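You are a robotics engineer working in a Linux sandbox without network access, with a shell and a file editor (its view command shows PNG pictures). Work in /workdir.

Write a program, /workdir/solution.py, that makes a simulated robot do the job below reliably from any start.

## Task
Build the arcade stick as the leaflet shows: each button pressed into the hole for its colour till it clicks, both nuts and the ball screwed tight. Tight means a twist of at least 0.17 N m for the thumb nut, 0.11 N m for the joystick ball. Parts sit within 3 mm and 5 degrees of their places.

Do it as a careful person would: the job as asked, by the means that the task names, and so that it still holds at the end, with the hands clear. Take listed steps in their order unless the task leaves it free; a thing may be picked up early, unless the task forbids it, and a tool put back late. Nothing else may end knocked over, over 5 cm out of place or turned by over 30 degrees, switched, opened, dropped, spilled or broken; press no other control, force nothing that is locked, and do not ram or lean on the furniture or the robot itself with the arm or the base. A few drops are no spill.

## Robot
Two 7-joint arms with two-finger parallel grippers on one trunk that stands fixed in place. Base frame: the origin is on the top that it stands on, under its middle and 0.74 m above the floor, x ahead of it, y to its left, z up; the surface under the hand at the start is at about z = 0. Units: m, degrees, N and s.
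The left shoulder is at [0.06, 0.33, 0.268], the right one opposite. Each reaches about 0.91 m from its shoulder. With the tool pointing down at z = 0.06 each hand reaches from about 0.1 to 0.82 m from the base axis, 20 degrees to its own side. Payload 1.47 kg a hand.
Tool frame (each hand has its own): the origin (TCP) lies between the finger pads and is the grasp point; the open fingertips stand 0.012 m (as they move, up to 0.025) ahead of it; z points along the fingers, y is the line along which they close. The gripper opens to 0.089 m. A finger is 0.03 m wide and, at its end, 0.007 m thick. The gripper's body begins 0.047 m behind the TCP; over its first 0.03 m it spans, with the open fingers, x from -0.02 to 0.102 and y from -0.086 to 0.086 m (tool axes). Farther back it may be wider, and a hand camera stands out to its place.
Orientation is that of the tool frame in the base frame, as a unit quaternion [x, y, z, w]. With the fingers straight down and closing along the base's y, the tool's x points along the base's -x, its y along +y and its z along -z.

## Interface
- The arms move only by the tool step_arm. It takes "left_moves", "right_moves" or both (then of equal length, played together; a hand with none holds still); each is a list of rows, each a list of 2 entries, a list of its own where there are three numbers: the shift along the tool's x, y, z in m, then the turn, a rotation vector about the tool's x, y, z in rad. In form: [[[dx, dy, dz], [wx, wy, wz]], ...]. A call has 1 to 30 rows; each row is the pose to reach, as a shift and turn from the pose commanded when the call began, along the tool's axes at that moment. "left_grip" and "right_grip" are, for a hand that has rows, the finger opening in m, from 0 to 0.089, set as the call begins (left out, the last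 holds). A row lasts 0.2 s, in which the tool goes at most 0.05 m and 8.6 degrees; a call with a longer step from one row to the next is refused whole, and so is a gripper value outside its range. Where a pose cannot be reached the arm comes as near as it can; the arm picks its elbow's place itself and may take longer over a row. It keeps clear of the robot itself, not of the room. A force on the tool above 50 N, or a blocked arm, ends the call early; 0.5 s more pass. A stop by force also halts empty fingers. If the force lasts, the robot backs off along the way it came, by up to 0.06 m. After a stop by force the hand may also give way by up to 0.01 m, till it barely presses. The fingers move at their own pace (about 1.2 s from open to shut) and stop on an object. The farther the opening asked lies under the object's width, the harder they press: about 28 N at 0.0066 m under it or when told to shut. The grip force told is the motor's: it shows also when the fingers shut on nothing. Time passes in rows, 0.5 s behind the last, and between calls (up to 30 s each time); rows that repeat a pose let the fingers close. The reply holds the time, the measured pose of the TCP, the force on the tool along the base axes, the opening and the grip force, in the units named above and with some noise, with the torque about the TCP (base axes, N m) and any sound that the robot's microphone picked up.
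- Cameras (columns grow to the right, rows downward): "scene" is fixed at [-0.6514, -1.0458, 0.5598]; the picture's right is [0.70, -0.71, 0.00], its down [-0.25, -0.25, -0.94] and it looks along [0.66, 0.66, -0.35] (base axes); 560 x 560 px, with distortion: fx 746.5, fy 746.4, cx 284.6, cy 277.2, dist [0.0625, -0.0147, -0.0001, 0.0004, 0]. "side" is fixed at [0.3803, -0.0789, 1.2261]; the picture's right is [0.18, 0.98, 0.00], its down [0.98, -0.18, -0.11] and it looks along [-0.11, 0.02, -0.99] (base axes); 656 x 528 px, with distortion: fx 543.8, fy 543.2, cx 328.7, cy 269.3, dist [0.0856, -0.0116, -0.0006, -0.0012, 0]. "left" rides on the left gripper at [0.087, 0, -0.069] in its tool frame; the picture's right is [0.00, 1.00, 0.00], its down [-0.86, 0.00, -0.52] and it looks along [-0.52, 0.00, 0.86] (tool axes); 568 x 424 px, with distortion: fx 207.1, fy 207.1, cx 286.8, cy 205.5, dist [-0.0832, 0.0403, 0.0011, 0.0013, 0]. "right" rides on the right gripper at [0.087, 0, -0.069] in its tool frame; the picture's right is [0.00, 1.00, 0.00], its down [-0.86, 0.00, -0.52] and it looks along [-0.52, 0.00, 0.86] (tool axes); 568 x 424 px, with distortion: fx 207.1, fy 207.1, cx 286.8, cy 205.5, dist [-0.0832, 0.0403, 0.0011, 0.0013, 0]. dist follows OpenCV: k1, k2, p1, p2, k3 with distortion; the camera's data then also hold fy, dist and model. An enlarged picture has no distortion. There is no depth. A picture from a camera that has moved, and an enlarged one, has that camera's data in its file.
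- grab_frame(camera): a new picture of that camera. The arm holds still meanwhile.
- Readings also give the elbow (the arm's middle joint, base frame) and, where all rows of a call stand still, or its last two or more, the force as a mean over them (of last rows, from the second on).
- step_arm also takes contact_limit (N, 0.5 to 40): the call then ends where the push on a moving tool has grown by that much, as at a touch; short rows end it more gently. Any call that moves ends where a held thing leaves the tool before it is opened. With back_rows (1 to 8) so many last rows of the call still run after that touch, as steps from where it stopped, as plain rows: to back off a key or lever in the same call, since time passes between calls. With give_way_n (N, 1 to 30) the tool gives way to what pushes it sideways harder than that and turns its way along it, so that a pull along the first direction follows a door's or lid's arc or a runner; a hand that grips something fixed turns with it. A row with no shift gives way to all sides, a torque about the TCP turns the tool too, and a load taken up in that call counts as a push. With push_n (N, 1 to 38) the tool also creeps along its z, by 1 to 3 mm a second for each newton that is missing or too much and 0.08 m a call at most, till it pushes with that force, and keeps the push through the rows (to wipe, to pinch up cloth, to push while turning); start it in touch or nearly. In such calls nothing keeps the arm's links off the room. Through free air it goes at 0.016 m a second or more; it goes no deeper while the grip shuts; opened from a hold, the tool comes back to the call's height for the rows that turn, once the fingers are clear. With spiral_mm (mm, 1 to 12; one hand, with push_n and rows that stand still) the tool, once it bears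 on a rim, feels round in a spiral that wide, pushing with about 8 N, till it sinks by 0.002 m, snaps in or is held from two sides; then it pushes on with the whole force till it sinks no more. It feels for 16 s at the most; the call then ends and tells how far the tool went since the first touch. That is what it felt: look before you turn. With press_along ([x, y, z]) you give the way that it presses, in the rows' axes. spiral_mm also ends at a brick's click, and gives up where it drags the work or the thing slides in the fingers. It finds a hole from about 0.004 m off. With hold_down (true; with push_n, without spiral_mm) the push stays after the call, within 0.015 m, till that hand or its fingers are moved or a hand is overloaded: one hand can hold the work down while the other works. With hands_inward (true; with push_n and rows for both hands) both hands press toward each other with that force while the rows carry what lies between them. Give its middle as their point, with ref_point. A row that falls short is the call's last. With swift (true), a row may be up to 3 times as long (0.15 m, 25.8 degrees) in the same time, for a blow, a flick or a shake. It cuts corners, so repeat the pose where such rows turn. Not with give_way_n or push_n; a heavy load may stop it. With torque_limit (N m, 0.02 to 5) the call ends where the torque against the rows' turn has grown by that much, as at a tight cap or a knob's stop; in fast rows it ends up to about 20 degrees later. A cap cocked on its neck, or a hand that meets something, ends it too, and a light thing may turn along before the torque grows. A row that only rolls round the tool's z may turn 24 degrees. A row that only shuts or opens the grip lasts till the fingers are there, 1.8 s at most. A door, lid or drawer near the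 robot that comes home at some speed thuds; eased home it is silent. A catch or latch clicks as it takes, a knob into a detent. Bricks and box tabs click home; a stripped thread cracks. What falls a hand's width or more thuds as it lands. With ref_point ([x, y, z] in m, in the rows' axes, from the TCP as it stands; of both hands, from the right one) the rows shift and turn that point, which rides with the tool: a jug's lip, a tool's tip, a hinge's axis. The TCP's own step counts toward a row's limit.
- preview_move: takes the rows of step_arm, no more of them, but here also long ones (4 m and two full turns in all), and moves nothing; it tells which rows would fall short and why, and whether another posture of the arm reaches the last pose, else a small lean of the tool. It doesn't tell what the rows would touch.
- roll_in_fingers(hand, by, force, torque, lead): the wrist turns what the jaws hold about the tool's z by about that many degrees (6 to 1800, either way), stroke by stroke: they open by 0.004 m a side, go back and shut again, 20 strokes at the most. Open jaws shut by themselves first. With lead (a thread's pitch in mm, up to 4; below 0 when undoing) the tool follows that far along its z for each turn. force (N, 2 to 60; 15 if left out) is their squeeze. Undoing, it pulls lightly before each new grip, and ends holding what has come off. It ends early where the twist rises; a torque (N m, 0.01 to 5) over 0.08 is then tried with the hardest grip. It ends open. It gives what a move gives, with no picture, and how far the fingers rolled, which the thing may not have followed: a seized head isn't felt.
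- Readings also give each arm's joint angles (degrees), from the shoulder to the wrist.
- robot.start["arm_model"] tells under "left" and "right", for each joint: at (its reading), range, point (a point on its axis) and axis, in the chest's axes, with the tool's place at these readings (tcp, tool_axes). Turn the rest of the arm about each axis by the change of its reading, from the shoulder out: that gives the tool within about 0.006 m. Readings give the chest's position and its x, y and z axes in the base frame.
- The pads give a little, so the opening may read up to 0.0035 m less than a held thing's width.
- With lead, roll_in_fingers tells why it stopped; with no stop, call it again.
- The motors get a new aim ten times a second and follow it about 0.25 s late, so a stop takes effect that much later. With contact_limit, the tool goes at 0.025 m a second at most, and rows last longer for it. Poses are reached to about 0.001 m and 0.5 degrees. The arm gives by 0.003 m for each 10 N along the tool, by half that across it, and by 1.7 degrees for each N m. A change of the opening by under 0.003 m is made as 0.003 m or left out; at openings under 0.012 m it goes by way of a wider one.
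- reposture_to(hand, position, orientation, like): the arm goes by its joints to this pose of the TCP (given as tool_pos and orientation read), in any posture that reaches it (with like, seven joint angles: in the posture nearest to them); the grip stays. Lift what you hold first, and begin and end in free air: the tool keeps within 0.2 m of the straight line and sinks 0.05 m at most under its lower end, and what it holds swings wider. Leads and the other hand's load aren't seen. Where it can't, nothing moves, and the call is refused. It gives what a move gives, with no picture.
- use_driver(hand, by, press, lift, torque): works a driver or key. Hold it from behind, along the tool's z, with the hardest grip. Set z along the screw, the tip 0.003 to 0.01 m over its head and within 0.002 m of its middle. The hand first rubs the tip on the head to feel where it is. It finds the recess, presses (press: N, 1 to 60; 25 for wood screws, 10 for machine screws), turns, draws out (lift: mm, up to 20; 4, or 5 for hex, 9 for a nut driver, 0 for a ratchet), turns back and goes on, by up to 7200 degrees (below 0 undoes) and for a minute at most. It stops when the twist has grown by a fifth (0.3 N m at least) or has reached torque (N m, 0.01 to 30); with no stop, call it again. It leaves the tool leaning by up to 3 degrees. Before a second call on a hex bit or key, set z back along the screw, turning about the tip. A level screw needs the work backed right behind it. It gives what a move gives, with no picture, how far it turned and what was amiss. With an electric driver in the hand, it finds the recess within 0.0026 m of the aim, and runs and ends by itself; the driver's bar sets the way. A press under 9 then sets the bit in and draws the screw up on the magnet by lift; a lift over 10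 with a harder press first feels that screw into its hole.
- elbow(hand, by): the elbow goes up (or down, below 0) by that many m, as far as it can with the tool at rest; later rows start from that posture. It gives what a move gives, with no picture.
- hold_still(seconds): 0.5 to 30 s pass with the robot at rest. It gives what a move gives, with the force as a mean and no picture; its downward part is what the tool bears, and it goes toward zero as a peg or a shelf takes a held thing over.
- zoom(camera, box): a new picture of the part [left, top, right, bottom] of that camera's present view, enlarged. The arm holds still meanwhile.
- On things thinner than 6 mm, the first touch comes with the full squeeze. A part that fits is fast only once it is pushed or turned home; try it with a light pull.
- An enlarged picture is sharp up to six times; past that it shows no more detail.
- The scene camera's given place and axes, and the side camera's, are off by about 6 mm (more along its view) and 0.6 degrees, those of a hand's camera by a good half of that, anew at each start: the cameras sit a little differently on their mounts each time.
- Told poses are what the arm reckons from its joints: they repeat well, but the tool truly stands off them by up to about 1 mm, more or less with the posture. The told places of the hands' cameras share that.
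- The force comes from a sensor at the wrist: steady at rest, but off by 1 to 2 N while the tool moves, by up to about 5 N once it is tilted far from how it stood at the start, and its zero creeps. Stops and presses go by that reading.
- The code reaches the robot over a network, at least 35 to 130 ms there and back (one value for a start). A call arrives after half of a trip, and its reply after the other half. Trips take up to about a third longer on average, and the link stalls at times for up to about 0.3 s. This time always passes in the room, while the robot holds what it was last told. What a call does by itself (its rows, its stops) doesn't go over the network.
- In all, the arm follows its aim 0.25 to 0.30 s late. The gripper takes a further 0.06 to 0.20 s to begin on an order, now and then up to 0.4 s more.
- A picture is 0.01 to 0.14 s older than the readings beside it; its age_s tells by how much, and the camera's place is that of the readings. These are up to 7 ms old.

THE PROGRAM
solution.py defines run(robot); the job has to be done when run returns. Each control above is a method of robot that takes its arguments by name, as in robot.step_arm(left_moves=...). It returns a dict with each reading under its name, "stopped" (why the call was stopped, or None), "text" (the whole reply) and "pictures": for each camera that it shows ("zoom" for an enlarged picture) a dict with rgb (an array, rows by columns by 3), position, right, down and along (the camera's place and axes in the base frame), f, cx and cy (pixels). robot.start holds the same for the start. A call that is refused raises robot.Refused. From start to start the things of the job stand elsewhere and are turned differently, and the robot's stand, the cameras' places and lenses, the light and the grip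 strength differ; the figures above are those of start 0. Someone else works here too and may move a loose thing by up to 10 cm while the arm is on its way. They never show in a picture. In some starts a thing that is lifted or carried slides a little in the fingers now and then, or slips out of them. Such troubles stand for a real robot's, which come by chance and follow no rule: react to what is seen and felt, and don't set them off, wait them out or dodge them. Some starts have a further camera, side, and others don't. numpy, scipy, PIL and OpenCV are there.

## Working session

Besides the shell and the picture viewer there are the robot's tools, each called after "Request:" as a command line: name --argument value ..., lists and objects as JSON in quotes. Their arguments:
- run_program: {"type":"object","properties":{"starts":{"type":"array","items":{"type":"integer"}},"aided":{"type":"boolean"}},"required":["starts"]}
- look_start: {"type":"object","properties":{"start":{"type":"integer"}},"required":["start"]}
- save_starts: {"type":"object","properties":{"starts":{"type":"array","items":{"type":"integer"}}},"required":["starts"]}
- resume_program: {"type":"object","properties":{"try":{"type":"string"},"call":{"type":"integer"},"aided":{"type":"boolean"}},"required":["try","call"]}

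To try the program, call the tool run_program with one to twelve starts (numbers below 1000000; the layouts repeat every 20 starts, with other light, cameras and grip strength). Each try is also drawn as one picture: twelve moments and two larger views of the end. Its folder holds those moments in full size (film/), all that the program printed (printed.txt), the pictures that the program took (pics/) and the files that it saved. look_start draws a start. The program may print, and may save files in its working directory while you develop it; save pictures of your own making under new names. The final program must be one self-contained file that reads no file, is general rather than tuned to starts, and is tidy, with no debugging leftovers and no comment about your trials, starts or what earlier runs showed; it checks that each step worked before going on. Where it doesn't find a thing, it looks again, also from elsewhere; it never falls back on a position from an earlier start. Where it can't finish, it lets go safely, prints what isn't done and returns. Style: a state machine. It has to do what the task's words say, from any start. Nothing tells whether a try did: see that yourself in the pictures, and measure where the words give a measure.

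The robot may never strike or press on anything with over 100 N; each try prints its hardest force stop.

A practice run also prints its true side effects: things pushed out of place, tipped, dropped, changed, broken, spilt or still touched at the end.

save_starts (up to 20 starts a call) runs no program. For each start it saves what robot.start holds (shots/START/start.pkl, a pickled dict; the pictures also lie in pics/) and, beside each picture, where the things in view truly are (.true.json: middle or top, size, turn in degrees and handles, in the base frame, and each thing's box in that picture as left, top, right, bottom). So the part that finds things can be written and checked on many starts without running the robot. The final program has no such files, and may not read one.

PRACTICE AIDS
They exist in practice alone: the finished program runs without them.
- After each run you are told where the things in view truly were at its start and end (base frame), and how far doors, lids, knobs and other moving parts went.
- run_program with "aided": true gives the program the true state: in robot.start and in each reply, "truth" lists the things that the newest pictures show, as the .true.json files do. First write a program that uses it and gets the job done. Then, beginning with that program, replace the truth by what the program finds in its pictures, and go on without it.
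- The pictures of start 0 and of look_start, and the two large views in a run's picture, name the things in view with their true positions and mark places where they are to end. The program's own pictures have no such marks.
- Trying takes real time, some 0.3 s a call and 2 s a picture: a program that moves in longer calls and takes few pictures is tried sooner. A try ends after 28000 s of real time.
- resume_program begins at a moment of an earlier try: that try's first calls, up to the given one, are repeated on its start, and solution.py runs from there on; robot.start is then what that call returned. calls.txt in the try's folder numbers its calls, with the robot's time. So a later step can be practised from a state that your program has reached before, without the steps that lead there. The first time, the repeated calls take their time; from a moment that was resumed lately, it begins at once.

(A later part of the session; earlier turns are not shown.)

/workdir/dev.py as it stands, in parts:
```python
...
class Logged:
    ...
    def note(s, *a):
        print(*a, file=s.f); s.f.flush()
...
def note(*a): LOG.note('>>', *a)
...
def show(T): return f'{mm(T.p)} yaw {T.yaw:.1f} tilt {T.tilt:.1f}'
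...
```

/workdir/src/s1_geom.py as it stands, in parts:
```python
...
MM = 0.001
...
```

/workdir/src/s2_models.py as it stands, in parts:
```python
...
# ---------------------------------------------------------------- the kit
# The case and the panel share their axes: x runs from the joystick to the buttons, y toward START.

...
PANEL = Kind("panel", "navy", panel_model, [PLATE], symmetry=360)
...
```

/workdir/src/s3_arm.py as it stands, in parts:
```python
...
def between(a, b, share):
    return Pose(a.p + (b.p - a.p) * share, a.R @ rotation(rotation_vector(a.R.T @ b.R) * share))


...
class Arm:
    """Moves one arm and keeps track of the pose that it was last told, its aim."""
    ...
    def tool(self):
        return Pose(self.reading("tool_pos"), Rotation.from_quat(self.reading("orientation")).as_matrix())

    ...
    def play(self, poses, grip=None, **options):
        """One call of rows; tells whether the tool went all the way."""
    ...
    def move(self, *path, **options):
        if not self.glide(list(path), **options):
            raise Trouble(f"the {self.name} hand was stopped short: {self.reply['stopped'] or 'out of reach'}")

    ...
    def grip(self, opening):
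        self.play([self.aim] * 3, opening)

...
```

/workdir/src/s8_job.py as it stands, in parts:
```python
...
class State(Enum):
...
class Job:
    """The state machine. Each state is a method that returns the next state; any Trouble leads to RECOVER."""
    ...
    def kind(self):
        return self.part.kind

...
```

```bash
cd /workdir && sed -n 800,885p runs/049_start126/log.txt | grep -v -E "^#[0-9]+ (prev|grab|zoom) [lr]$" | cut -c1-230; echo; sed -n 1150,1200p runs/049_start126/log.txt | grep -v -E "^#[0-9]+ (prev|grab|zoom) [lr]$" | cut -c1-230
```

```text
#571 909s step r push_n=14 give_way_n=3 p 259.9,103.9,79.4 q 47,14,18,127,-7,38,-7 F -2,-3,15 w 24.4/28 heard: snap
#572 910s step r  p 259.9,103.9,79.5 q 47,14,19,127,-7,38,-7 F 1,4,2 w 24.4/27 
== CHECK after #572 foot [ 0.3  0.4 -0.9]
#573 912s step r grip=0.0314 p 259.8,103.9,79.4 q 47,14,18,127,-7,38,-7 F 1,0,-0 w 31.2/0 
#574 913s step r  p 259.1,101.7,122.8 q 46,9,20,125,-4,46,-9 F 0,0,-0 w 31.2/0 
>>  fit check purple button [260.5 105.   30. ] yaw -103.8 tilt 0.0 moved [-0.2  0.7  0.9] sup 0.89 n 50
== CHOOSE after #575 
== APPROACH after #575 teal button right cost 10.4 seats False stance 0/0 from [ 64.6 233.9  -1.8] yaw -90.0 tilt 0.0 to [150. -40.   0.] yaw -28.8 tilt 0.0
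#577 916s step r  p 236.2,51.4,199.6 q 45,-8,20,131,4,57,-15 F 1,0,-1 w 31.2/0 
#578 918s step r grip=0.053 p 236.3,51.4,199.5 q 45,-8,20,131,4,57,-15 F 1,0,-1 w 53.3/0 
#579 921s repo r  p 63.5,103.4,199.9 q 86,-8,3,172,-2,-44,1 F 0,0,-1 w 53.3/0 
#581 923s step r  p 64.8,218.8,119.6 q 86,26,4,146,0,-53,-2 F 0,0,-1 w 53.3/0 
== LOCATE after #581 
>>  fit locate teal button [ 64.7 233.2  -0.1] yaw -90.0 tilt 0.0 moved [0.7 0.1 1.7] sup 0.91 n 60
#584 928s step r lim=8 p 65.0,218.3,66.4 q 98,38,-10,142,-3,-60,7 F 0,0,-1 w 53.3/0 
>>  fit locate teal button [ 64.6 233.2  -0.2] yaw -90.0 tilt 0.0 moved [ 0.  -0.1 -0.2] sup 0.93 n 123
== PICK after #585 
#586 931s step r lim=6 p 64.9,218.1,37.6 q 109,47,-22,140,-5,-64,18 F 0,0,-1 w 53.3/0 right hand out of reach, approached as far as the arm can: row 2 (row 2: the arm would meet the robot's body; short by 0.007 m and 0.0 degrees)
!! TROUBLE pick the fingers met something on their way to the teal button
== RECOVER after #586 
#587 932s step r  p 63.9,217.7,97.9 q 110,33,-24,145,-7,-57,15 F 0,0,-1 w 53.3/0 
== SEARCH after #587 
#589 935s step r  p 63.7,102.4,200.0 q 118,-9,-27,172,5,-44,-6 F 0,0,-1 w 53.3/0 
#590 940s repo r  p 220.4,-674.3,330.3 q -64,-19,-0,119,-0,80,0 F 1,0,-0 w 53.3/0 
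#591 944s repo l  p 71.8,70.7,200.4 q 85,-43,2,157,1,65,-1 F 0,0,0 w 31.2/0 
>>  add teal button [ 63.4 236.3  -2.1] yaw 0.0 tilt 0.0
== CHOOSE after #594 
== APPROACH after #594 teal button right cost 11.5 seats False stance 0/0 from [ 63.4 236.3  -2.1] yaw 105.0 tilt 0.0 to [150. -40.   0.] yaw 166.2 tilt 0.0
#595 952s repo l  p 259.0,653.7,330.2 q -56,-19,-2,120,-0,80,0 F 0,0,0 w 31.2/0 
#596 956s repo r  p 63.9,89.8,199.9 q 88,-23,0,156,24,20,143 F 1,0,-1 w 53.3/0 
#598 959s step r  p 65.8,227.7,125.3 q 92,13,-0,130,40,10,128 F 0,0,-0 w 53.3/0 
== LOCATE after #598 
>>  fit locate teal button [ 63.9 234.9  -1.5] yaw 105.0 tilt 0.0 moved [-1.5 -0.2  0.6] sup 0.94 n 75
#601 964s step r lim=8 p 65.9,226.3,71.7 q 86,21,8,128,57,4,112 F 0,0,-0 w 53.3/0 
>>  fit locate teal button [ 64.2 234.7  -1. ] yaw 105.0 tilt 0.0 moved [-0.3 -0.2  0.5] sup 0.72 n 121
== PICK after #602 
#603 966s step r lim=6 p 66.5,226.3,37.1 q 78,27,18,125,66,-2,100 F 0,0,-0 w 53.3/0 
#604 968s step r grip=0.0 p 66.5,226.2,37.1 q 78,27,18,125,66,-2,100 F 0,-0,-0 w 32.8/28 
#605 969s step r lim=12 p 66.4,225.9,43.8 q 80,26,16,126,64,-0,102 F 1,-0,-1 w 32.8/27 
>>  fit measure_grip teal button [ 64.  235.3   5.7] yaw 105.1 tilt 0.2 moved [ 1.1 -0.2 -0.3] sup 0.58 n 37
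>>  fit measure_grip teal button [ 63.7 236.6   5.3] yaw 105.1 tilt 1.7 moved [ 2.4 -0.2 -0.6] sup 0.53 n 33
== CARRY after #606 
#608 972s step r  p 117.3,95.4,77.6 q 62,4,13,144,59,30,67 F 0,-1,-0 w 0.0/17 stopped in row 10 (right hand): the held thing left the tool
!! TROUBLE carry the right hand was stopped short: stopped in row 10 (right hand): the held thing left the tool; the commanded pose is now the measured one
== RECOVER after #608 foot [  72.6 -128.7   39.5]
#609 974s step r grip=0.0398 p 117.1,95.6,77.7 q 62,4,13,144,59,30,67 F 1,-0,-1 w 40.0/0 
#610 976s step r  p 117.8,95.4,137.7 q 61,-6,12,144,49,38,78 F 1,-0,-1 w 40.0/0 
== SEARCH after #610 
#612 977s step r  p 116.7,85.8,199.9 q 59,-15,12,143,43,48,86 F 1,-0,-1 w 40.0/0 
#613 981s repo r  p 220.4,-674.7,329.9 q -66,-19,1,119,0,80,-0 F 1,-0,-0 w 40.0/0 
#614 984s repo l  p 115.5,75.8,199.8 q 76,-42,2,157,1,65,-1 F -0,0,0 w 31.2/0 
>>  add teal button [ 66.6 147.5  -1. ] yaw 0.0 tilt 0.0
== CHOOSE after #617 
== APPROACH after #617 teal button left cost 5.2 seats True stance 0/155 from [ 66.6 147.5  -1. ] yaw -45.0 tilt 0.0 to [208.5 218.   29.1] yaw 16.2 tilt 0.0
#618 990s step l grip=0.044 p 115.8,75.9,199.9 q 76,-42,2,157,1,65,-1 F -0,0,0 w 43.9/0 
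#619 994s repo l  p 69.3,69.5,200.6 q 164,-24,-60,133,156,-62,74 F 0,0,0 w 43.9/0 
#621 996s step l  p 67.3,147.3,138.7 q 152,-33,-46,154,151,-54,84 F -0,0,0 w 43.9/0 
== LOCATE after #621 
>>  fit locate teal button [ 68.9 146.5  -0.3] yaw -45.0 tilt 0.0 moved [2.3 0.9 0.7] sup 0.97 n 68
#625 1001s step l lim=8 p 69.1,146.8,85.0 q 156,-24,-55,158,150,-40,83 F 0,0,0 w 43.9/0 
>>  fit locate teal button [ 68.9 146.5  -0.5] yaw -45.0 tilt 0.0 moved [ 0.1 -0.  -0.2] sup 0.91 n 131

>>  fit locate washer [271.4 -39.7  -0.1] yaw -15.0 tilt 0.0 moved [0.4 1.3 0.9] sup 0.99 n 73
#798 1239s step l lim=8 p 271.1,-39.3,58.2 q 55,9,5,138,-1,34,-134 F 0,0,0 w 58.0/0 
>>  fit locate washer [271.3 -39.5   0.4] yaw -15.0 tilt 0.0 moved [-0.2  0.1  0.5] sup 0.96 n 142
== PICK after #799 
#800 1242s step l lim=6 p 271.6,-39.5,23.8 q 59,14,1,138,-0,28,-134 F -0,1,0 w 58.0/0 
#801 1243s step l grip=0.0 p 271.7,-39.6,24.5 q 59,14,1,138,-0,28,-134 F -0,1,3 w 36.4/28 
#802 1244s step l lim=12 p 271.1,-39.3,30.4 q 59,13,1,138,-0,29,-134 F 0,0,0 w 36.4/28 
>>  fit measure_grip washer [271.1 -38.5   6.4] yaw -14.9 tilt 0.2 moved [-0.1  0.7 -0.9] sup 0.87 n 58
>>  fit measure_grip washer [271.3 -38.6   6.1] yaw -14.9 tilt 0.1 moved [ 0.1  0.8 -1.2] sup 0.87 n 58
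== CARRY after #803 
#805 1245s step l  p 271.1,-39.4,30.5 q 59,13,1,138,-0,29,-134 F 0,0,0 w 0.0/17 stopped in row 1 (left hand): the held thing left the tool
!! TROUBLE carry the left hand was stopped short: stopped in row 1 (left hand): the held thing left the tool; the commanded pose is now the measured one
== RECOVER after #805 foot [-135.  -303.2  -43.6]
#806 1247s step l grip=0.0434 p 271.2,-39.4,30.4 q 59,13,1,138,-0,29,-134 F -0,0,0 w 43.7/0 
#807 1249s step l  p 271.0,-39.4,90.3 q 58,4,2,137,-0,39,-135 F -0,0,0 w 43.7/0 
== SEARCH after #807 
#809 1250s step l  p 269.0,-34.3,199.6 q 57,-8,3,130,1,58,-135 F 0,1,0 w 43.7/0 
#810 1254s repo l  p 270.9,-38.7,200.5 q 62,-7,-1,129,0,58,0 F 0,0,0 w 43.7/0 
>>  add washer [265.  -49.7  -1.2] yaw 0.0 tilt 0.0
== CHOOSE after #813 
== APPROACH after #813 washer left cost 8.2 seats True stance 0/155 from [265.  -49.7  -1.2] yaw -15.0 tilt 0.0 to [233.1 291.1  50.1] yaw 30.6 tilt 0.0
#814 1259s step l grip=0.058 p 270.9,-38.6,200.4 q 62,-7,-1,129,0,58,0 F 0,0,0 w 57.7/0 
#815 1262s repo l  p 260.0,-40.2,200.0 q 67,-7,-5,130,-1,58,-133 F 0,0,0 w 57.7/0 
#817 1264s step l  p 264.5,-49.2,112.2 q 66,3,-4,135,0,43,-134 F -0,0,0 w 57.7/0 
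== LOCATE after #817 
>>  fit locate washer [266.9 -49.5  -0.1] yaw -15.0 tilt 0.0 moved [1.8 0.6 1.1] sup 0.99 n 73
#820 1269s step l lim=8 p 266.7,-49.5,58.2 q 65,10,-3,136,1,34,-134 F 0,0,0 w 57.7/0 
>>  fit locate washer [266.7 -49.4   0.6] yaw -15.0 tilt 0.0 moved [-0.2  0.1  0.7] sup 0.97 n 144
== PICK after #821 
#822 1272s step l lim=6 p 266.2,-49.5,23.8 q 64,15,-3,137,2,28,-135 F 0,0,0 w 57.7/0 
#823 1274s step l grip=0.0 p 266.5,-49.7,24.3 q 64,15,-3,137,2,28,-135 F 0,0,1 w 35.1/27 
#824 1274s step l lim=12 p 266.2,-49.3,30.8 q 64,14,-3,137,1,29,-134 F 0,0,0 w 35.1/28 
>>  fit measure_grip washer [266.6 -48.4   7.1] yaw -14.9 tilt 0.1 moved [ 0.2  1.  -0.7] sup 0.95 n 57
>>  fit measure_grip washer [266.6 -48.4   7. ] yaw -14.9 tilt 0.0 moved [ 0.2  1.  -0.7] sup 0.95 n 57
== CARRY after #825 
#827 1280s step l  p 268.3,248.1,105.7 q 33,-44,-14,174,-13,50,-127 F 0,0,0 w 35.1/28 
#828 1282s step l  p 233.4,289.7,115.9 q 24,-64,-15,180,-14,65,-126 F 0,0,0 w 35.1/28 
```

```bash
cd /workdir && for s in 131 125 129 121 126 134; do echo "--- $s"; awk '/== LOWER/{n++; if(n>=1) f=1} f{print} /== CHECK|== INSERT/{f=0}' runs/049_start$s/log.txt | awk '/== LOWER/{c=0; s=$0} /^#/{c++; last=$0} /== CHECK|== INSERT/{print s, "calls", c, $0}' | cut -c1-200; grep -c spiral runs/049_start$s/log.txt;  grep "check washer" runs/049_start$s/log.txt; done
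```

```text
--- 131
== LOWER after #277  calls 13 == CHECK after #290 foot [0.6 0.8 0.9]
== LOWER after #850  calls 8 == CHECK after #858 foot [0.6 0.8 1.2]
1
>>  fit check washer [ 254.4 -120.4   50.3] yaw -134.6 tilt 0.0 moved [0.5 0.5 0. ] sup 0.98 n 51
--- 125
== LOWER after #180  calls 8 == CHECK after #188 foot [-1.   0.5  0.4]
== LOWER after #863  calls 17 == CHECK after #880 foot [0.1 0.5 1.7]
1
>>  fit check washer [239.1 -18.1  50.3] yaw -120.8 tilt 0.0 moved [-0.   0.7  0.1] sup 0.96 n 53
--- 129
== LOWER after #179  calls 8 == CHECK after #187 foot [-0.2  0.5  0.2]
== LOWER after #850  calls 8 == CHECK after #858 foot [ 0.8 -0.5  1.3]
1
>>  fit check washer [ 284.8 -166.7   50.6] yaw -136.7 tilt 0.0 moved [ 0.5 -1.   0.2] sup 1.00 n 52
--- 121
== LOWER after #182  calls 8 == CHECK after #190 foot [-0.2 -0.1  0.2]
== LOWER after #974  calls 8 == CHECK after #982 foot [0.7 0.3 0.6]
1
>>  fit check washer [236.3 288.5  50.5] yaw 30.0 tilt 0.0 moved [ 0.5 -0.1  0.2] sup 1.00 n 57
--- 126
== LOWER after #175  calls 8 == CHECK after #183 foot [-0.2 -0.2  1. ]
== LOWER after #836  calls 14 == CHECK after #850 foot [0.7 1.  0.2]
1
>>  fit check washer [233.5 292.3  50.3] yaw 30.6 tilt 0.0 moved [1.1 1.  0. ] sup 1.00 n 50
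--- 134
== LOWER after #173  calls 8 == CHECK after #181 foot [-0.1 -0.   0.2]
== LOWER after #730  calls 17 == CHECK after #747 foot [0.4 1.1 1. ]
0
>>  fit check washer [285.  338.1  50.6] yaw 178.8 tilt 0.0 moved [ 0.1  1.2 -0.1] sup 0.92 n 49
```

```bash
cd /workdir && cat dev.py build.py h_drop.py; cat slips.py | head -30
```

```text
# ---- development wrapper (not part of the final program)
import pickle, base64, zlib, traceback, io, sys, time
STATE = None
class Logged:
    def __init__(s, robot):
        s._r = robot; s.Refused = robot.Refused; s.start = dict(robot.start); s.n = 0; s.f = open('log.txt', 'w'); s.t = s.start.get('t', 0)
        if STATE:
            first = STATE['start']; s.n = STATE['call']
            s.start = {**first, **{k: v for k, v in s.start.items() if k != 'pictures'}, 'pictures': first['pictures']}
        global LOG; LOG = s
    def note(s, *a):
        print(*a, file=s.f); s.f.flush()
    def __getattr__(s, name):
        def call(**k):
            s.n += 1
            h = k.get('hand') or k.get('camera') or ('left' if 'left_moves' in k else 'right')
            opts = ' '.join(f"{a.replace('left_', '').replace('right_', '').replace('contact_limit', 'lim')}={round(b, 4) if isinstance(b, float) else b}" for a, b in k.items() if a not in ('hand', 'camera', 'left_moves', 'right_moves', 'position', 'orientation', 'like', 'box'))
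            try: r = getattr(s._r, name)(**k)
            except s.Refused as e:
                s.note(f'#{s.n} {name} {h} REFUSED {e}'); raise
            s.t = r.get('t', s.t)
            if name in ('grab_frame', 'zoom'):
                p = dict(r['pictures']['zoom' if name == 'zoom' else h]); del p['rgb']; p['hand'] = h; p['width'] = s.last[h+'_width']
                s.note(f'#{s.n} {name[:4]} {h[0]}')
                PICS[s.n] = p
                cv2.imwrite(f'p{s.n:04d}.jpg', r['pictures']['zoom' if name == 'zoom' else h]['rgb'][..., ::-1], [cv2.IMWRITE_JPEG_QUALITY, 97, cv2.IMWRITE_JPEG_SAMPLING_FACTOR, cv2.IMWRITE_JPEG_SAMPLING_FACTOR_444])
                return r
            extra = [l for l in r['text'].split('\n') if not l.startswith(('left_', 'right_', 'chest', 't:', 'stops so far', 'left joints', 'right joints'))]
            if h+'_tool_pos' in r:
                s.last = r
                f = lambda v, d: ','.join(f'{x:.{d}f}' for x in v)
                s.note(f"#{s.n} {s.t:.0f}s {name[:4]} {h[0]} {opts} p {f(np.array(r[h+'_tool_pos'])*1e3, 1)} q {f(r[h+'_joint angles'], 0)} F {f(r[h+'_ft_force'], 0)} w {r[h+'_width']*1e3:.1f}/{r[h+'_finger_force']:.0f}", *[e.replace('the force on the tool changed by as much as was asked', 'TOUCH').split('; the commanded pose')[0] for e in (extra or [r['stopped'] or ''])])
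            else: s.note(f'#{s.n} {name[:4]} {h[0]}', *[e for e in extra if 'every row is in reach' not in e])
            return r
        return call
PICS = {}
def note(*a): LOG.note('>>', *a)
np.set_printoptions(suppress=True)
def mm(p): return np.round(np.asarray(p)*1e3, 1)
def show(T): return f'{mm(T.p)} yaw {T.yaw:.1f} tilt {T.tilt:.1f}'
_fit_model = fit_model
def fit_model(model, guess, views, *a, **k):
    f = _fit_model(model, guess, views, *a, **k); who = sys._getframe(1).f_code.co_name
    who = sys._getframe(3).f_code.co_name if who == '<genexpr>' else who
    if who not in ('identify', 'find_plate', 'find_case', 'lying_poses'):
        name = next((kind.name for kind in KIT if kind.model is model), 'case')
        note(f' fit {who} {name} {show(f.pose)} moved {mm(guess.inverse()(f.pose.p))} sup {f.support:.2f} n {f.count}')
    return f
_add = Scene.add
def add(self, part):
    note(' add', part.kind.name, show(part.pose)); _add(self, part)
Scene.add = add
class Saver(pickle.Pickler):
    def persistent_id(s, o):
        if isinstance(o, Kind): return ('kind', o.name)
        if isinstance(o, type) and o.__module__ == __name__ and globals().get(o.__name__) is o: return ('g', o.__name__)
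        if isinstance(o, Logged): return ('robot',)
        if isinstance(o, View): return ('lens', next(a.name for a in JOB.arms if a.lens is o))
        if isinstance(o, Grid): return ('grid',)
        if any(o is a.reply for a in JOB.arms): return ('reply',)
        if o is JOB.scene.room and o is not None: return ('none',)
class Loader(pickle.Unpickler):
    def persistent_load(s, i):
        return {'kind': lambda: next(k for k in KIT if k.name == i[1]), 'g': lambda: globals()[i[1]], 'robot': lambda: LOG, 'none': lambda: None, 'reply': lambda: LOG.start,
                'lens': lambda: View(LOG.start['pictures'][i[1]], OPEN), 'grid': lambda: Scene([]).grid}[i[0]]()
def logged_state(name, method):
    def state(self):
        extra = ''
        if name == 'approach': extra = f'{self.kind.name} {self.arm.name} cost {self.move.cost:.1f} seats {self.move.seats} stance {self.move.grasp.stance.angles[2]}/{self.move.grasp.stance.angles[4]} from {show(self.move.start)} to {show(self.move.goal)}'
        if name in ('press', 'thread', 'check', 'recover', 'tighten') and self.grip is not None: extra = f'foot {mm(self.target.inverse()(self.held.p))}'
        LOG.note(f'== {name.upper()} after #{LOG.n} {extra}')
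        b = io.BytesIO(); Saver(b).dump(self); open(f'state{LOG.n:04d}.pkl', 'wb').write(zlib.compress(b.getvalue(), 1)) if name in ('choose', 'align', 'recover', 'tighten', 'approach', 'insert', 'press', 'thread', 'pick', 'search', 'carry', 'make_room') and not SAVED.get(LOG.n) else None
        SAVED[LOG.n] = SAVED.get(LOG.n) or name in ('choose', 'recover')
        try: return method(self)
        except Trouble as e: LOG.note('!! TROUBLE', name, e); raise
    return state
SAVED = {}
for _s in State:
    if hasattr(Job, _s.name.lower()): setattr(Job, _s.name.lower(), logged_state(_s.name.lower(), getattr(Job, _s.name.lower())))
def run(robot):
    global JOB
    r = Logged(robot); r.last = r.start
    if not STATE:
        st = {k: v for k, v in robot.start.items() if k != 'truth'}; st['pictures'] = {h: {**st['pictures'][h], 'rgb': st['pictures'][h]['rgb']*0} for h in ('left', 'right')}
        open('start.pkl', 'wb').write(zlib.compress(pickle.dumps(st)))
    try:
        if STATE: JOB = Loader(io.BytesIO(zlib.decompress(STATE['state']))).load()
        else: JOB = Job(r)
        HOOK(JOB)
        JOB.run()
    except Exception: print(traceback.format_exc()[-900:]); r.note(traceback.format_exc())
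    finally:
        pickle.dump(PICS, open('pics.pkl', 'wb'))
        if JOB.scene.case is not None: pickle.dump(({a.name: (a.mount, a.gains) for a in JOB.arms}, (JOB.scene.case.p, JOB.scene.case.R)), open('cal.pkl', 'wb'))
        print(f'calls {r.n} time {r.t:.0f}s cpu {time.process_time():.0f}s hues', JOB.scout.hues)
def HOOK(job): pass
"""build.py dev|final [run_dir call [hook.py]]: concatenates the sources into solution.py"""
import sys,glob,pickle,base64,zlib,os
mode=sys.argv[1]
hooks=[a for a in sys.argv[2:] if a.endswith('.py')]; args=[a for a in sys.argv[2:] if not a.endswith('.py')]
s=''.join(open(f).read() for f in sorted(glob.glob('src/s*.py'))+([] if mode=='final' else ['dev.py'])+hooks)
if args:
    d=args[0].rstrip('/'); st={'call':int(args[1])}
    first=sorted(glob.glob('runs/*_start'+d.split('_start')[1]+'/start.pkl'))[-1]
    st['start']=pickle.loads(zlib.decompress(open(first,'rb').read()))
    st['state']=open(f'{d}/state{int(args[1]):04d}.pkl','rb').read()
    s=s.replace('STATE = None','STATE = pickle.loads(zlib.decompress(base64.b64decode(%r)))'%base64.b64encode(zlib.compress(pickle.dumps(st))))
open('solution.py','w').write(s); compile(s,'solution.py','exec'); print(len(s.split('\n')),'lines')

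def HOOK(job):
    rng = np.random.default_rng(1)
    parts = [p for p in job.scene.loose if p.kind in SMALL_KINDS]
    for n, part in enumerate(parts):
        try:
            arm = job.arms[1]
            rest = job.planner.rest_for(part, arm, arm)
            moves = [m for m in job.planner.moves(part, rest, False, [arm]) if m.grasp.can_seat and m.cost < 4.5 or part.kind is DUST_WASHER and m.grasp.can_seat]
            if not moves: continue
            job.move, job.part = moves[0], part
            part.pose, job.goal = job.move.start, job.move.goal
            job.approach(); job.locate(); job.pick()
            lean = LEAN
            end = job.target @ job.grip
            d = unit(np.cross(UP, end.p - arm.base)) * 0.03
            job.pilot.travel(arm, end.shifted(-d), HEIGHT * MM, 0, (part, job.grip))
            if lean:
                arm.move(arm.aim @ Pose([0, 0, 0.02]) @ Pose(R=rotation([0, np.radians(lean), 0])) @ Pose([0, 0, -0.02]))
            note('DROP', part.kind.name, show(job.held))
            at = job.held.p
            arm.play([arm.aim.shifted(d * 0.8 * k) for k in (1, 2, 3, 4)], part.kind.opening * MM)
            job.grip = None
            arm.move(Pose(end.p * [1, 1, 0] + UP * 0.16, end.R)); arm.grip(OPEN)
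            v = arm.look(); arm.zoom(at * [1, 1, 0] + d * 2, 0.06)
            found = [(h, p, a) for h, p, a in blobs(v, job.scene.robot + [(job.scene.case, [CASE])]) if h == part.kind.hue and job.scout.is_new(h, p)]
            note('blobs', [(mm(p), a) for h, p, a in found])
            if found:
                p = min(found, key=lambda f: gap(f[1], at))[1]
                arm.zoom(p, 0.04)
                job.scene.add(Part(part.kind, flat(*p[:2])))
                if lean:
                    arm.move(tool_at([p[0], p[1], 0.1], tool_yaw(end) + (90 if arm.bearing(end)[2] < 0 else -90))); arm.zoom(p, 0.035)
        except Trouble as e: note('hook trouble', e)
    job.state = State.DONE
import sys,re
for r in sys.argv[1:]:
    print('--',r); st=None; out=[]; first=False
    for l in open(f'runs/{r}/log.txt'):
        if l.startswith('== '):
            st=l.split()[1]; first=True
            if st=='APPROACH': out.append(' '.join(l.split()[4:7]))
        m=re.search(r'fit measure_grip .* tilt ([\d.]+) moved \[(.*)\] sup ([\d.]+)',l)
        if m and first and st in('PICK','ALIGN','SET_DOWN'): out[-1]+=f' | {st[0]} {" ".join(m[2].split())} t{m[1]} s{m[3]}'; first=False
        if 'left the tool' in l and l.startswith('#'): out[-1]+=f' DROP in {st} '+re.search(r' p \S+',l)[0]+' '+str(re.findall(r'row \d+',l))
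    print('\n'.join(o for o in out if '|' in o or 'DROP' in o))
```

```bash
cd /workdir && cat src/s4_see.py
```

```text
# ---------------------------------------------------------------- finding things in pictures

class Grid:
    """Square cells on the table; rows run along y and columns along x."""

    def __init__(self, low, high, step):
        self.low, self.step = np.array(low[:2], float), step
        self.xy = np.stack(np.meshgrid(*(np.arange(a, b, step) for a, b in zip(low[:2], high[:2]))), axis=-1)

    def points(self, z=0.0):
        return np.dstack([self.xy, np.full(self.xy.shape[:2], z)])

    def place(self, column, row):
        return self.low + np.array([column, row]) * self.step

    def picture(self, view, z):
        """What the view shows of the level plane at height z, and which cells it sees."""
        points = self.points(z)
        return view.colours(view.project(points)), view.sees(points)

    def cells(self, points):
        """The column and row under each point."""
        return np.int32(np.clip(np.round((points[..., :2] - self.low) / self.step), 0, np.array(self.xy.shape[1::-1]) - 1))

    def read(self, image, points):
        cells = self.cells(points)
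        return image[cells[..., 1], cells[..., 0]]

    def paint(self, image, points, value, margin=0.0):
        """Sets the cells under the hull of the points, and a margin round it."""
        hull = cv2.convexHull(self.cells(points))
        cv2.fillConvexPoly(image, hull, float(value))
        cv2.polylines(image, [hull], True, float(value), 1 + int(2 * margin / self.step))

    def cheapest_way(self, cost, start, end):
        """The places along the way between two points that has the least sum of cost."""
        index = np.arange(cost.size).reshape(cost.shape)
        links = [(index[:, 1:], index[:, :-1], 1.0), (index[1:], index[:-1], 1.0),
                 (index[1:, 1:], index[:-1, :-1], 1.41), (index[1:, :-1], index[:-1, 1:], 1.41)]
        graph = sum(csr_matrix(((cost.flat[a] + cost.flat[b]).ravel() * length, (a.ravel(), b.ravel())), (cost.size,) * 2)
                    for a, b, length in links)
        onward = csgraph.dijkstra(graph, False, self.read(index, end), return_predecessors=True)[1]
        way = [self.read(index, start)]
        while onward[way[-1]] >= 0:
            way.append(onward[way[-1]])
        return self.xy.reshape(-1, 2)[way]


def disc(radius):
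    return cv2.getStructuringElement(cv2.MORPH_ELLIPSE, (2 * int(radius) + 1,) * 2)


def find_case(view, near=None):
    """The empty case, by the black rails and pocket on its floor."""
    centre, reach = (view.pose.p, 0.42) if near is None else (near.p, 0.17)
    grid = Grid(centre - reach, centre + reach, 2 * MM)
    rgb, seen = grid.picture(view, 11 * MM)
    lines = cv2.morphologyEx(np.log(rgb.mean(axis=-1) + 8), cv2.MORPH_BLACKHAT, disc(4))
    lines = cv2.GaussianBlur(np.minimum(lines, 0.6) * seen, (0, 0), 1.2)
    cells = Grid((-0.124, -0.124), (0.125, 0.125), grid.step).points()
    best = (-1.0, None)
    for yaw in np.arange(0, 360, 3) if near is None else near.yaw + np.arange(-3, 4, 1.5):
        local = cells @ about_z(yaw)
        black = POCKET.covers(local) & ~POCKET_INSIDE.covers(local) | RAILS[0].covers(local) | RAILS[1].covers(local)
        floor = np.float32(CASE_INSIDE.covers(local, -14 * MM))
        pattern = cv2.GaussianBlur(np.float32(black), (0, 0), 1.2)
        pattern = (pattern - np.average(pattern, weights=floor)) * floor
        energy = cv2.matchTemplate(lines ** 2, floor, cv2.TM_CCORR) + 5
        score = cv2.matchTemplate(lines, pattern / np.linalg.norm(pattern), cv2.TM_CCORR) / np.sqrt(energy)
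        _, top, _, cell = cv2.minMaxLoc(score)
        if top > best[0]:
            best = (top, flat(*grid.place(*cell) - cells[0, 0, :2], 0, yaw))
    fit = fit_model(case_model, best[1], [view], freedom((6, 6, 10), (0, 0, 4)))
    return fit.pose if fit.support > 0.75 and fit.count > 150 else None


def measure_mount(views, near):
    """The camera's offset on its mount and the case's pose, from views of the case from all sides."""
    seen = [(view, find_case(view, near)) for view in views]
    seen = [(view, pose) for view, pose in seen if pose is not None]
    if len(seen) < 4:
        raise Trouble("the case is not seen from enough sides")
    equations = np.concatenate([np.hstack([-view.told.R, np.eye(3)[:, :2]]) for view, _ in seen])
    x = np.linalg.lstsq(equations, np.concatenate([pose.p for _, pose in seen]), rcond=None)[0]
    fit = fit_model(case_model, flat(*x[3:], 0, seen[0][1].yaw), [view for view, _ in seen],
                    freedom((5, 5, 0), (0, 0, 3)), 2.5 * MM, mount=np.concatenate([x[:3], np.zeros(3)]))
    if fit.support < 0.7:
        raise Trouble("the views of the case don't agree")
    return fit.mount, fit.pose


def table_gains(views, case):
    """The gains that give the table round the case its standard colour."""
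    grid = Grid(case.p - [0.15, 0.35, 0], case.p + [0.25, 0.35, 0], 5 * MM)
    rgb = np.concatenate([rgb[seen] for rgb, seen in (grid.picture(view, 0.0) for view in views)])
    r, g, b = rgb.T
    wood = rgb[(r > g) & (g > b) & (b < 0.75 * r) & (r > 60)]
    shares = np.median(wood / wood.mean(axis=1, keepdims=True), axis=0)
    return TABLE_RGB / (shares * np.median(wood))


def patches(view, hue, z, radius=0.45):
    """The outlines, as rectangles (pose, length, width), of what has this hue in the plane at height z."""
    grid = Grid(view.pose.p - radius, view.pose.p + radius, 2 * MM)
    rgb, seen = grid.picture(view, z)
    mask = cv2.morphologyEx(np.uint8(hue_masks(rgb)[hue] & seen), cv2.MORPH_OPEN, disc(2))
    found = []
    for outline in cv2.findContours(mask, cv2.RETR_EXTERNAL, cv2.CHAIN_APPROX_SIMPLE)[0]:
        centre, (a, b), angle = cv2.minAreaRect(outline)
        found.append((flat(*grid.place(*centre), z, angle + 90 * (b > a)), max(a, b) * grid.step, min(a, b) * grid.step))
    return found


def best_fit(model, guesses, views, sigma, reach, blockers=()):
    fits = (fit_model(model, guess, views, sigma, reach, blockers) for guess in guesses)
    return max(fits, key=lambda fit: fit.count, default=Fit(Pose(), 0.0, 0))


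def either_way(pose):
    return [pose, pose @ flat(0, 0, 0, 180)]


def lying_freedom(kind, pose):
    """How far a part at rest may be from where it is thought to be."""
    spin = 0 if kind in SMALL_KINDS else 4
    if kind is BOARD or 2 < pose.tilt < 178:
        return freedom((5, 5, 5), (5, 5, spin))
    return freedom((5, 5, 3), (0, 0, spin))


def find_plate(kind, view, heights, askew):
    """The panel or the board, by its hue and size. It lies about level at one of these heights, or may lie askew."""
    size = 2 * kind.hull[0].half
    tips = [(0, 0)] + askew * [(0, 15), (0, -15), (15, 0), (-15, 0)]
    guesses = [guess @ Pose(R=rotation(np.radians([*tip, 0])))
               for z in heights for pose, *sides in patches(view, kind.hue, z * MM)
               if np.all(np.abs(sides / size - 1) < (0.25 if askew else 0.14))
               for guess in either_way(pose) for tip in tips]
    tilt = 8 * (askew or kind is BOARD)
    return best_fit(kind.model, guesses, [view], freedom((8, 8, 8), (tilt, tilt, 5)), (12 if askew else 8) * MM)


def woodiness(rgb):
    """Above zero for wood and below it for paper, metal and plastic; glare cools both."""
    return chroma(rgb)[..., 0] - 0.2 + 0.00065 * rgb.mean(axis=-1)


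def wood_mask(rgb):
    rough = cv2.morphologyEx(np.log(rgb.mean(axis=-1) + 8), cv2.MORPH_GRADIENT, disc(2)) > 0.3
    rgb = cv2.GaussianBlur(rgb, (0, 0), 0.8)
    return (woodiness(rgb) > 0.01) & np.all(np.abs(chroma(rgb)) < [0.36, 0.04], axis=-1) & ~rough


def blob_masks(rgb, on_table):
    """What may be a part of each hue; grey stands for white, metal and black."""
    masks = hue_masks(rgb)
    plain = masks["grey"] | masks["wood"]
    warmth, greenness = np.moveaxis(chroma(rgb), -1, 0)
    masks["red"] |= (warmth > 0.1) & (greenness < -0.05) & ~masks["orange"]
    masks["wood"] = plain & (woodiness(rgb) > 0) & ~masks["red"]
    masks["grey"] = plain & ~masks["wood"] & ~masks["red"]
    if not on_table:
        level = np.log(rgb.mean(axis=-1) + 8)
        masks["grey"] &= cv2.morphologyEx(level, cv2.MORPH_TOPHAT, disc(12)) > 0.25
    return masks


def blobs(view, grid, level, bodies):
    """Patches of one hue on the table or on the panel, other than these bodies, as (hue, place, area in square mm)."""
    z = level + (3 if level else 15) * MM
    rgb, seen = grid.picture(view, z)
    grown = [(pose, [solid.grown(2 * MM) for solid in solids]) for pose, solids in bodies]
    free = seen & ~behind(grid.points(z), view.pose.p, grown)
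    masks = blob_masks(rgb, on_table=level == 0)
    for hue in ("orange", "teal", "purple", "red", "grey"):
        count, labels, stats, centres = cv2.connectedComponentsWithStats(
            cv2.morphologyEx(np.uint8(masks[hue] & free), cv2.MORPH_OPEN, disc(2)))
        for k in range(1, count):
            area = stats[k, cv2.CC_STAT_AREA] * 4
            if not {"red": 100, "grey": 250}.get(hue, 400) < area < (6000 if hue == "grey" else 3000):
                continue
            blob = np.uint8(labels == k)
            ring = cv2.dilate(blob, disc(6)) > cv2.dilate(blob, disc(2))
            if seen[ring].mean() > 0.9 and (level > 0 or (masks["wood"] | ~free)[ring].mean() > 0.4):
                yield hue, np.append(grid.place(*centres[k]), z), area


def attitudes(kind):
    """Groups of (yaw, tilt) in which a part may rest, the likeliest first, each with a weight."""
    if kind is JOYSTICK:
        return [(1.0, [(yaw, 0) for yaw in range(0, 90, 15)]),
                (0.9, [(yaw, tilt) for yaw in range(0, 360, 15) for tilt in (12, 30, 90)])]
    if kind is BALL:
        return [(1.0, [(0, 0)])]
    two_ended = kind not in (SHAFT_SLEEVE, DUST_WASHER)
    return [(1.0, [(0, 0)] + two_ended * [(0, 180)]),
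            (0.9, [(yaw, kind.lying) for yaw in range(0, 360 if two_ended else 180, 20)]),
            (0.8, [(yaw, tilt) for yaw in range(0, 360, 30) for tilt in (25, 55) + two_ended * (125, 155)])]


def rest_freedom(kind, tilt):
    if tilt == kind.lying:
        return freedom((2, 6, 6), (15, 2, 0))
    askew = 15 * (tilt % 180 > 0)
    return freedom((6, 6, 5 if askew else 2), (askew, askew, 10 * (kind is JOYSTICK)))


def identify(view, places, levels, lost, blockers=()):
    """The part that an enlarged view shows at one of the places, or None.

    levels holds the kinds that it may be, with the heights that they may rest on. Only the lost kind may have toppled."""
    best, best_score = None, 0.45 if lost in levels and lost.hue != "grey" else 0.6
    for group, kind in itertools.product(range(3), levels):
        for weight, ways in attitudes(kind)[group:group + 1] if group == 0 or kind is lost else []:
            for (yaw, tilt), level, place in itertools.product(ways, levels[kind], places):
                if weight <= best_score:
                    break
                guess = kind.resting(UP * level * MM, yaw, tilt)
                shown = guess(kind.middle)[2] + (4 * MM if kind in (THUMB_NUT, JOYSTICK) else 0)
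                guess = guess.shifted(view.on_plane(view.project(place), shown) * [1, 1, 0])
                fit = fit_model(kind.model, guess, [view], rest_freedom(kind, tilt), 7 * MM, blockers)
                if fit.count > 20 and fit.support * weight > best_score:
                    best, best_score = Part(kind, fit.pose), fit.support * weight
    return best


def ball_attitude(view, pose):
    """The ball's pose as its bore tells it, or None if the bore doesn't show."""
    centre = pose(BALL_CENTRE)
    directions = unit(np.random.default_rng(0).normal(size=(6000, 3)))
    directions = directions[directions @ unit(view.pose.p - centre) > 0.3]
    points = centre + directions * BALL_CENTRE[2]
    red = view.colours(view.project(points))[:, 0]
    bore = view.sees(points) & (red < 0.45 * np.median(red))
    axis = -unit(directions[bore].sum(axis=0))
    if bore.sum() < 20 or np.mean(directions[bore] @ -axis > np.cos(0.3)) < 0.8:
        return None
    R = tipped(heading(axis), np.degrees(np.arccos(axis[2])))
    return Pose(centre - R @ BALL_CENTRE, R)


def leaflet_plans(view):
    """The corners of each dark patch with teal in it that may be the leaflet's plan of the panel."""
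    level = view.rgb.mean(axis=-1)
    dark_print = (level < 0.5 * cv2.morphologyEx(level, cv2.MORPH_CLOSE, np.ones((71, 71)))) & (woodiness(view.rgb) < 0)
    teal = hue_masks(view.rgb)["teal"]
    mask = cv2.morphologyEx(np.uint8(dark_print | teal), cv2.MORPH_OPEN, disc(1))
    for outline in cv2.findContours(mask, cv2.RETR_EXTERNAL, cv2.CHAIN_APPROX_SIMPLE)[0]:
        x, y, width, height = cv2.boundingRect(outline)
        corners = view.on_plane(cv2.boxPoints(cv2.minAreaRect(outline)), 50 * MM)
        if (cv2.contourArea(outline) > 1000 and teal[y:y + height, x:x + width].sum() > 10
                and gap(corners[0], corners[2]) < 0.25 and view.sees(corners).all()):
            yield corners


def read_plan(view):
    """The hues of the buttons, in the order of BUTTONS_AT, from an enlarged view of the plan; or None."""
    level = np.uint8(np.clip(cv2.GaussianBlur(view.rgb, (0, 0), 1.5).mean(axis=-1), 0, 255))
    mask = cv2.morphologyEx(cv2.threshold(level, 0, 1, cv2.THRESH_BINARY_INV | cv2.THRESH_OTSU)[1], cv2.MORPH_OPEN, disc(5))
    plate = np.float32([[-140, 80], [140, 80], [140, -80], [-140, -80]])
    ring = Cylinder(0, 0, 12, 0, 0, 12).rim()[0]
    spots = np.float32([ring + at for at in [SHAFT_AT, START_AT] + BUTTONS_AT])
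    for outline in cv2.findContours(mask, cv2.RETR_EXTERNAL, cv2.CHAIN_APPROX_SIMPLE)[0]:
        hull = cv2.convexHull(outline)
        quad = np.float32(cv2.approxPolyDP(hull, 0.04 * cv2.arcLength(hull, True), True)[:, 0])
        for turn in range(4) if len(quad) == 4 else []:
            pixels = cv2.perspectiveTransform(spots, cv2.getPerspectiveTransform(plate, np.roll(quad, turn, axis=0)))
            masks = hue_masks(view.colours(pixels))
            hues = [next((hue for hue in masks if masks[hue][k].mean() > 0.8), None) for k in range(len(spots))]
            if hues[:2] == ["red", "red"] and all(hues.count(hue) == 2 for hue in BUTTONS):
                return hues[2:]
    return None
```

```bash
cd /workdir && cat > h_slip.py <<'EOF'

# practice only: lets a carried part go part way, as a slip would
DROPS = {"board": 1, "joystick": 2, "panel": 1}
STOP_AT = 3
def HOOK(job):
    rng = np.random.default_rng(int(abs(job.arms[0].tool.p[0]) * 1e5 + abs(job.arms[1].tool.p[1]) * 1e4) + SEED)
    glide, choose = Arm.glide, Job.choose
    def patched(self, path, speed=0.15, **options):
        if job.state is State.CARRY and DROPS.get(job.kind.name) and len(path) > 4 and job.holds:
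            DROPS[job.kind.name] -= 1
            k = int(rng.uniform(*SPAN) * (len(path) - 1))
            if k: glide(self, path[:k], speed, **options)
            note('DROP', job.kind.name, k, 'of', len(path), show(job.held))
            on = [between(self.aim, path[k], s) for s in (0.5, 1, 1)]
            self.play(on, job.move.grasp.opening if job.kind is PANEL else self.width + 14 * MM)
            self.grip(job.move.grasp.shut)
            self.reply = {**self.reply, 'stopped': 'dropped'}
            return False
        return glide(self, path, speed, **options)
    Arm.glide = patched
    Job.choose = lambda self: State.DONE if len(self.scene.seated) >= STOP_AT else choose(self)
SEED = 0
SPAN = (0.15, 1.0)
EOF
grep -n "Kind(" src/s2_models.py | cut -c1-200; python3 build.py dev h_slip.py
```

```text
233:    return Kind(name, hue, button_model(size, hue), button_solids(size), size - 6, 25, size + 3, 22.7, lying=84)
236:BOARD = Kind("board", "green", board_model, [CARD, BLOCK], 16, 4, 16, 9, symmetry=360)
237:JOYSTICK = Kind("joystick", "grey", joystick_model, [BODY] + SHAFT, 54, 20, 54, 22, symmetry=90)
238:PANEL = Kind("panel", "navy", panel_model, [PLATE], symmetry=360)
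239:THUMB_NUT = Kind("thumb nut", "grey", nut_model, [NUT, NUT_COLLAR], 24.5, 4.5, 24.5, 8.5, rests=(0, 8))
242:SHAFT_SLEEVE = Kind("sleeve", "red", round_model([SLEEVE], tinted("red"), SLEEVE_BORE), [SLEEVE], 14, 15, 14, 23, rests=(0, 8))
243:DUST_WASHER = Kind("washer", "red", round_model([WASHER], reddish, WASHER_BORE), [WASHER], 38, -1, 38, 1.5, rests=(0, 18))
244:BALL = Kind("ball", "red", ball_model, BALL_HULL, 34, 8, 34, 16)
2564 lines
```

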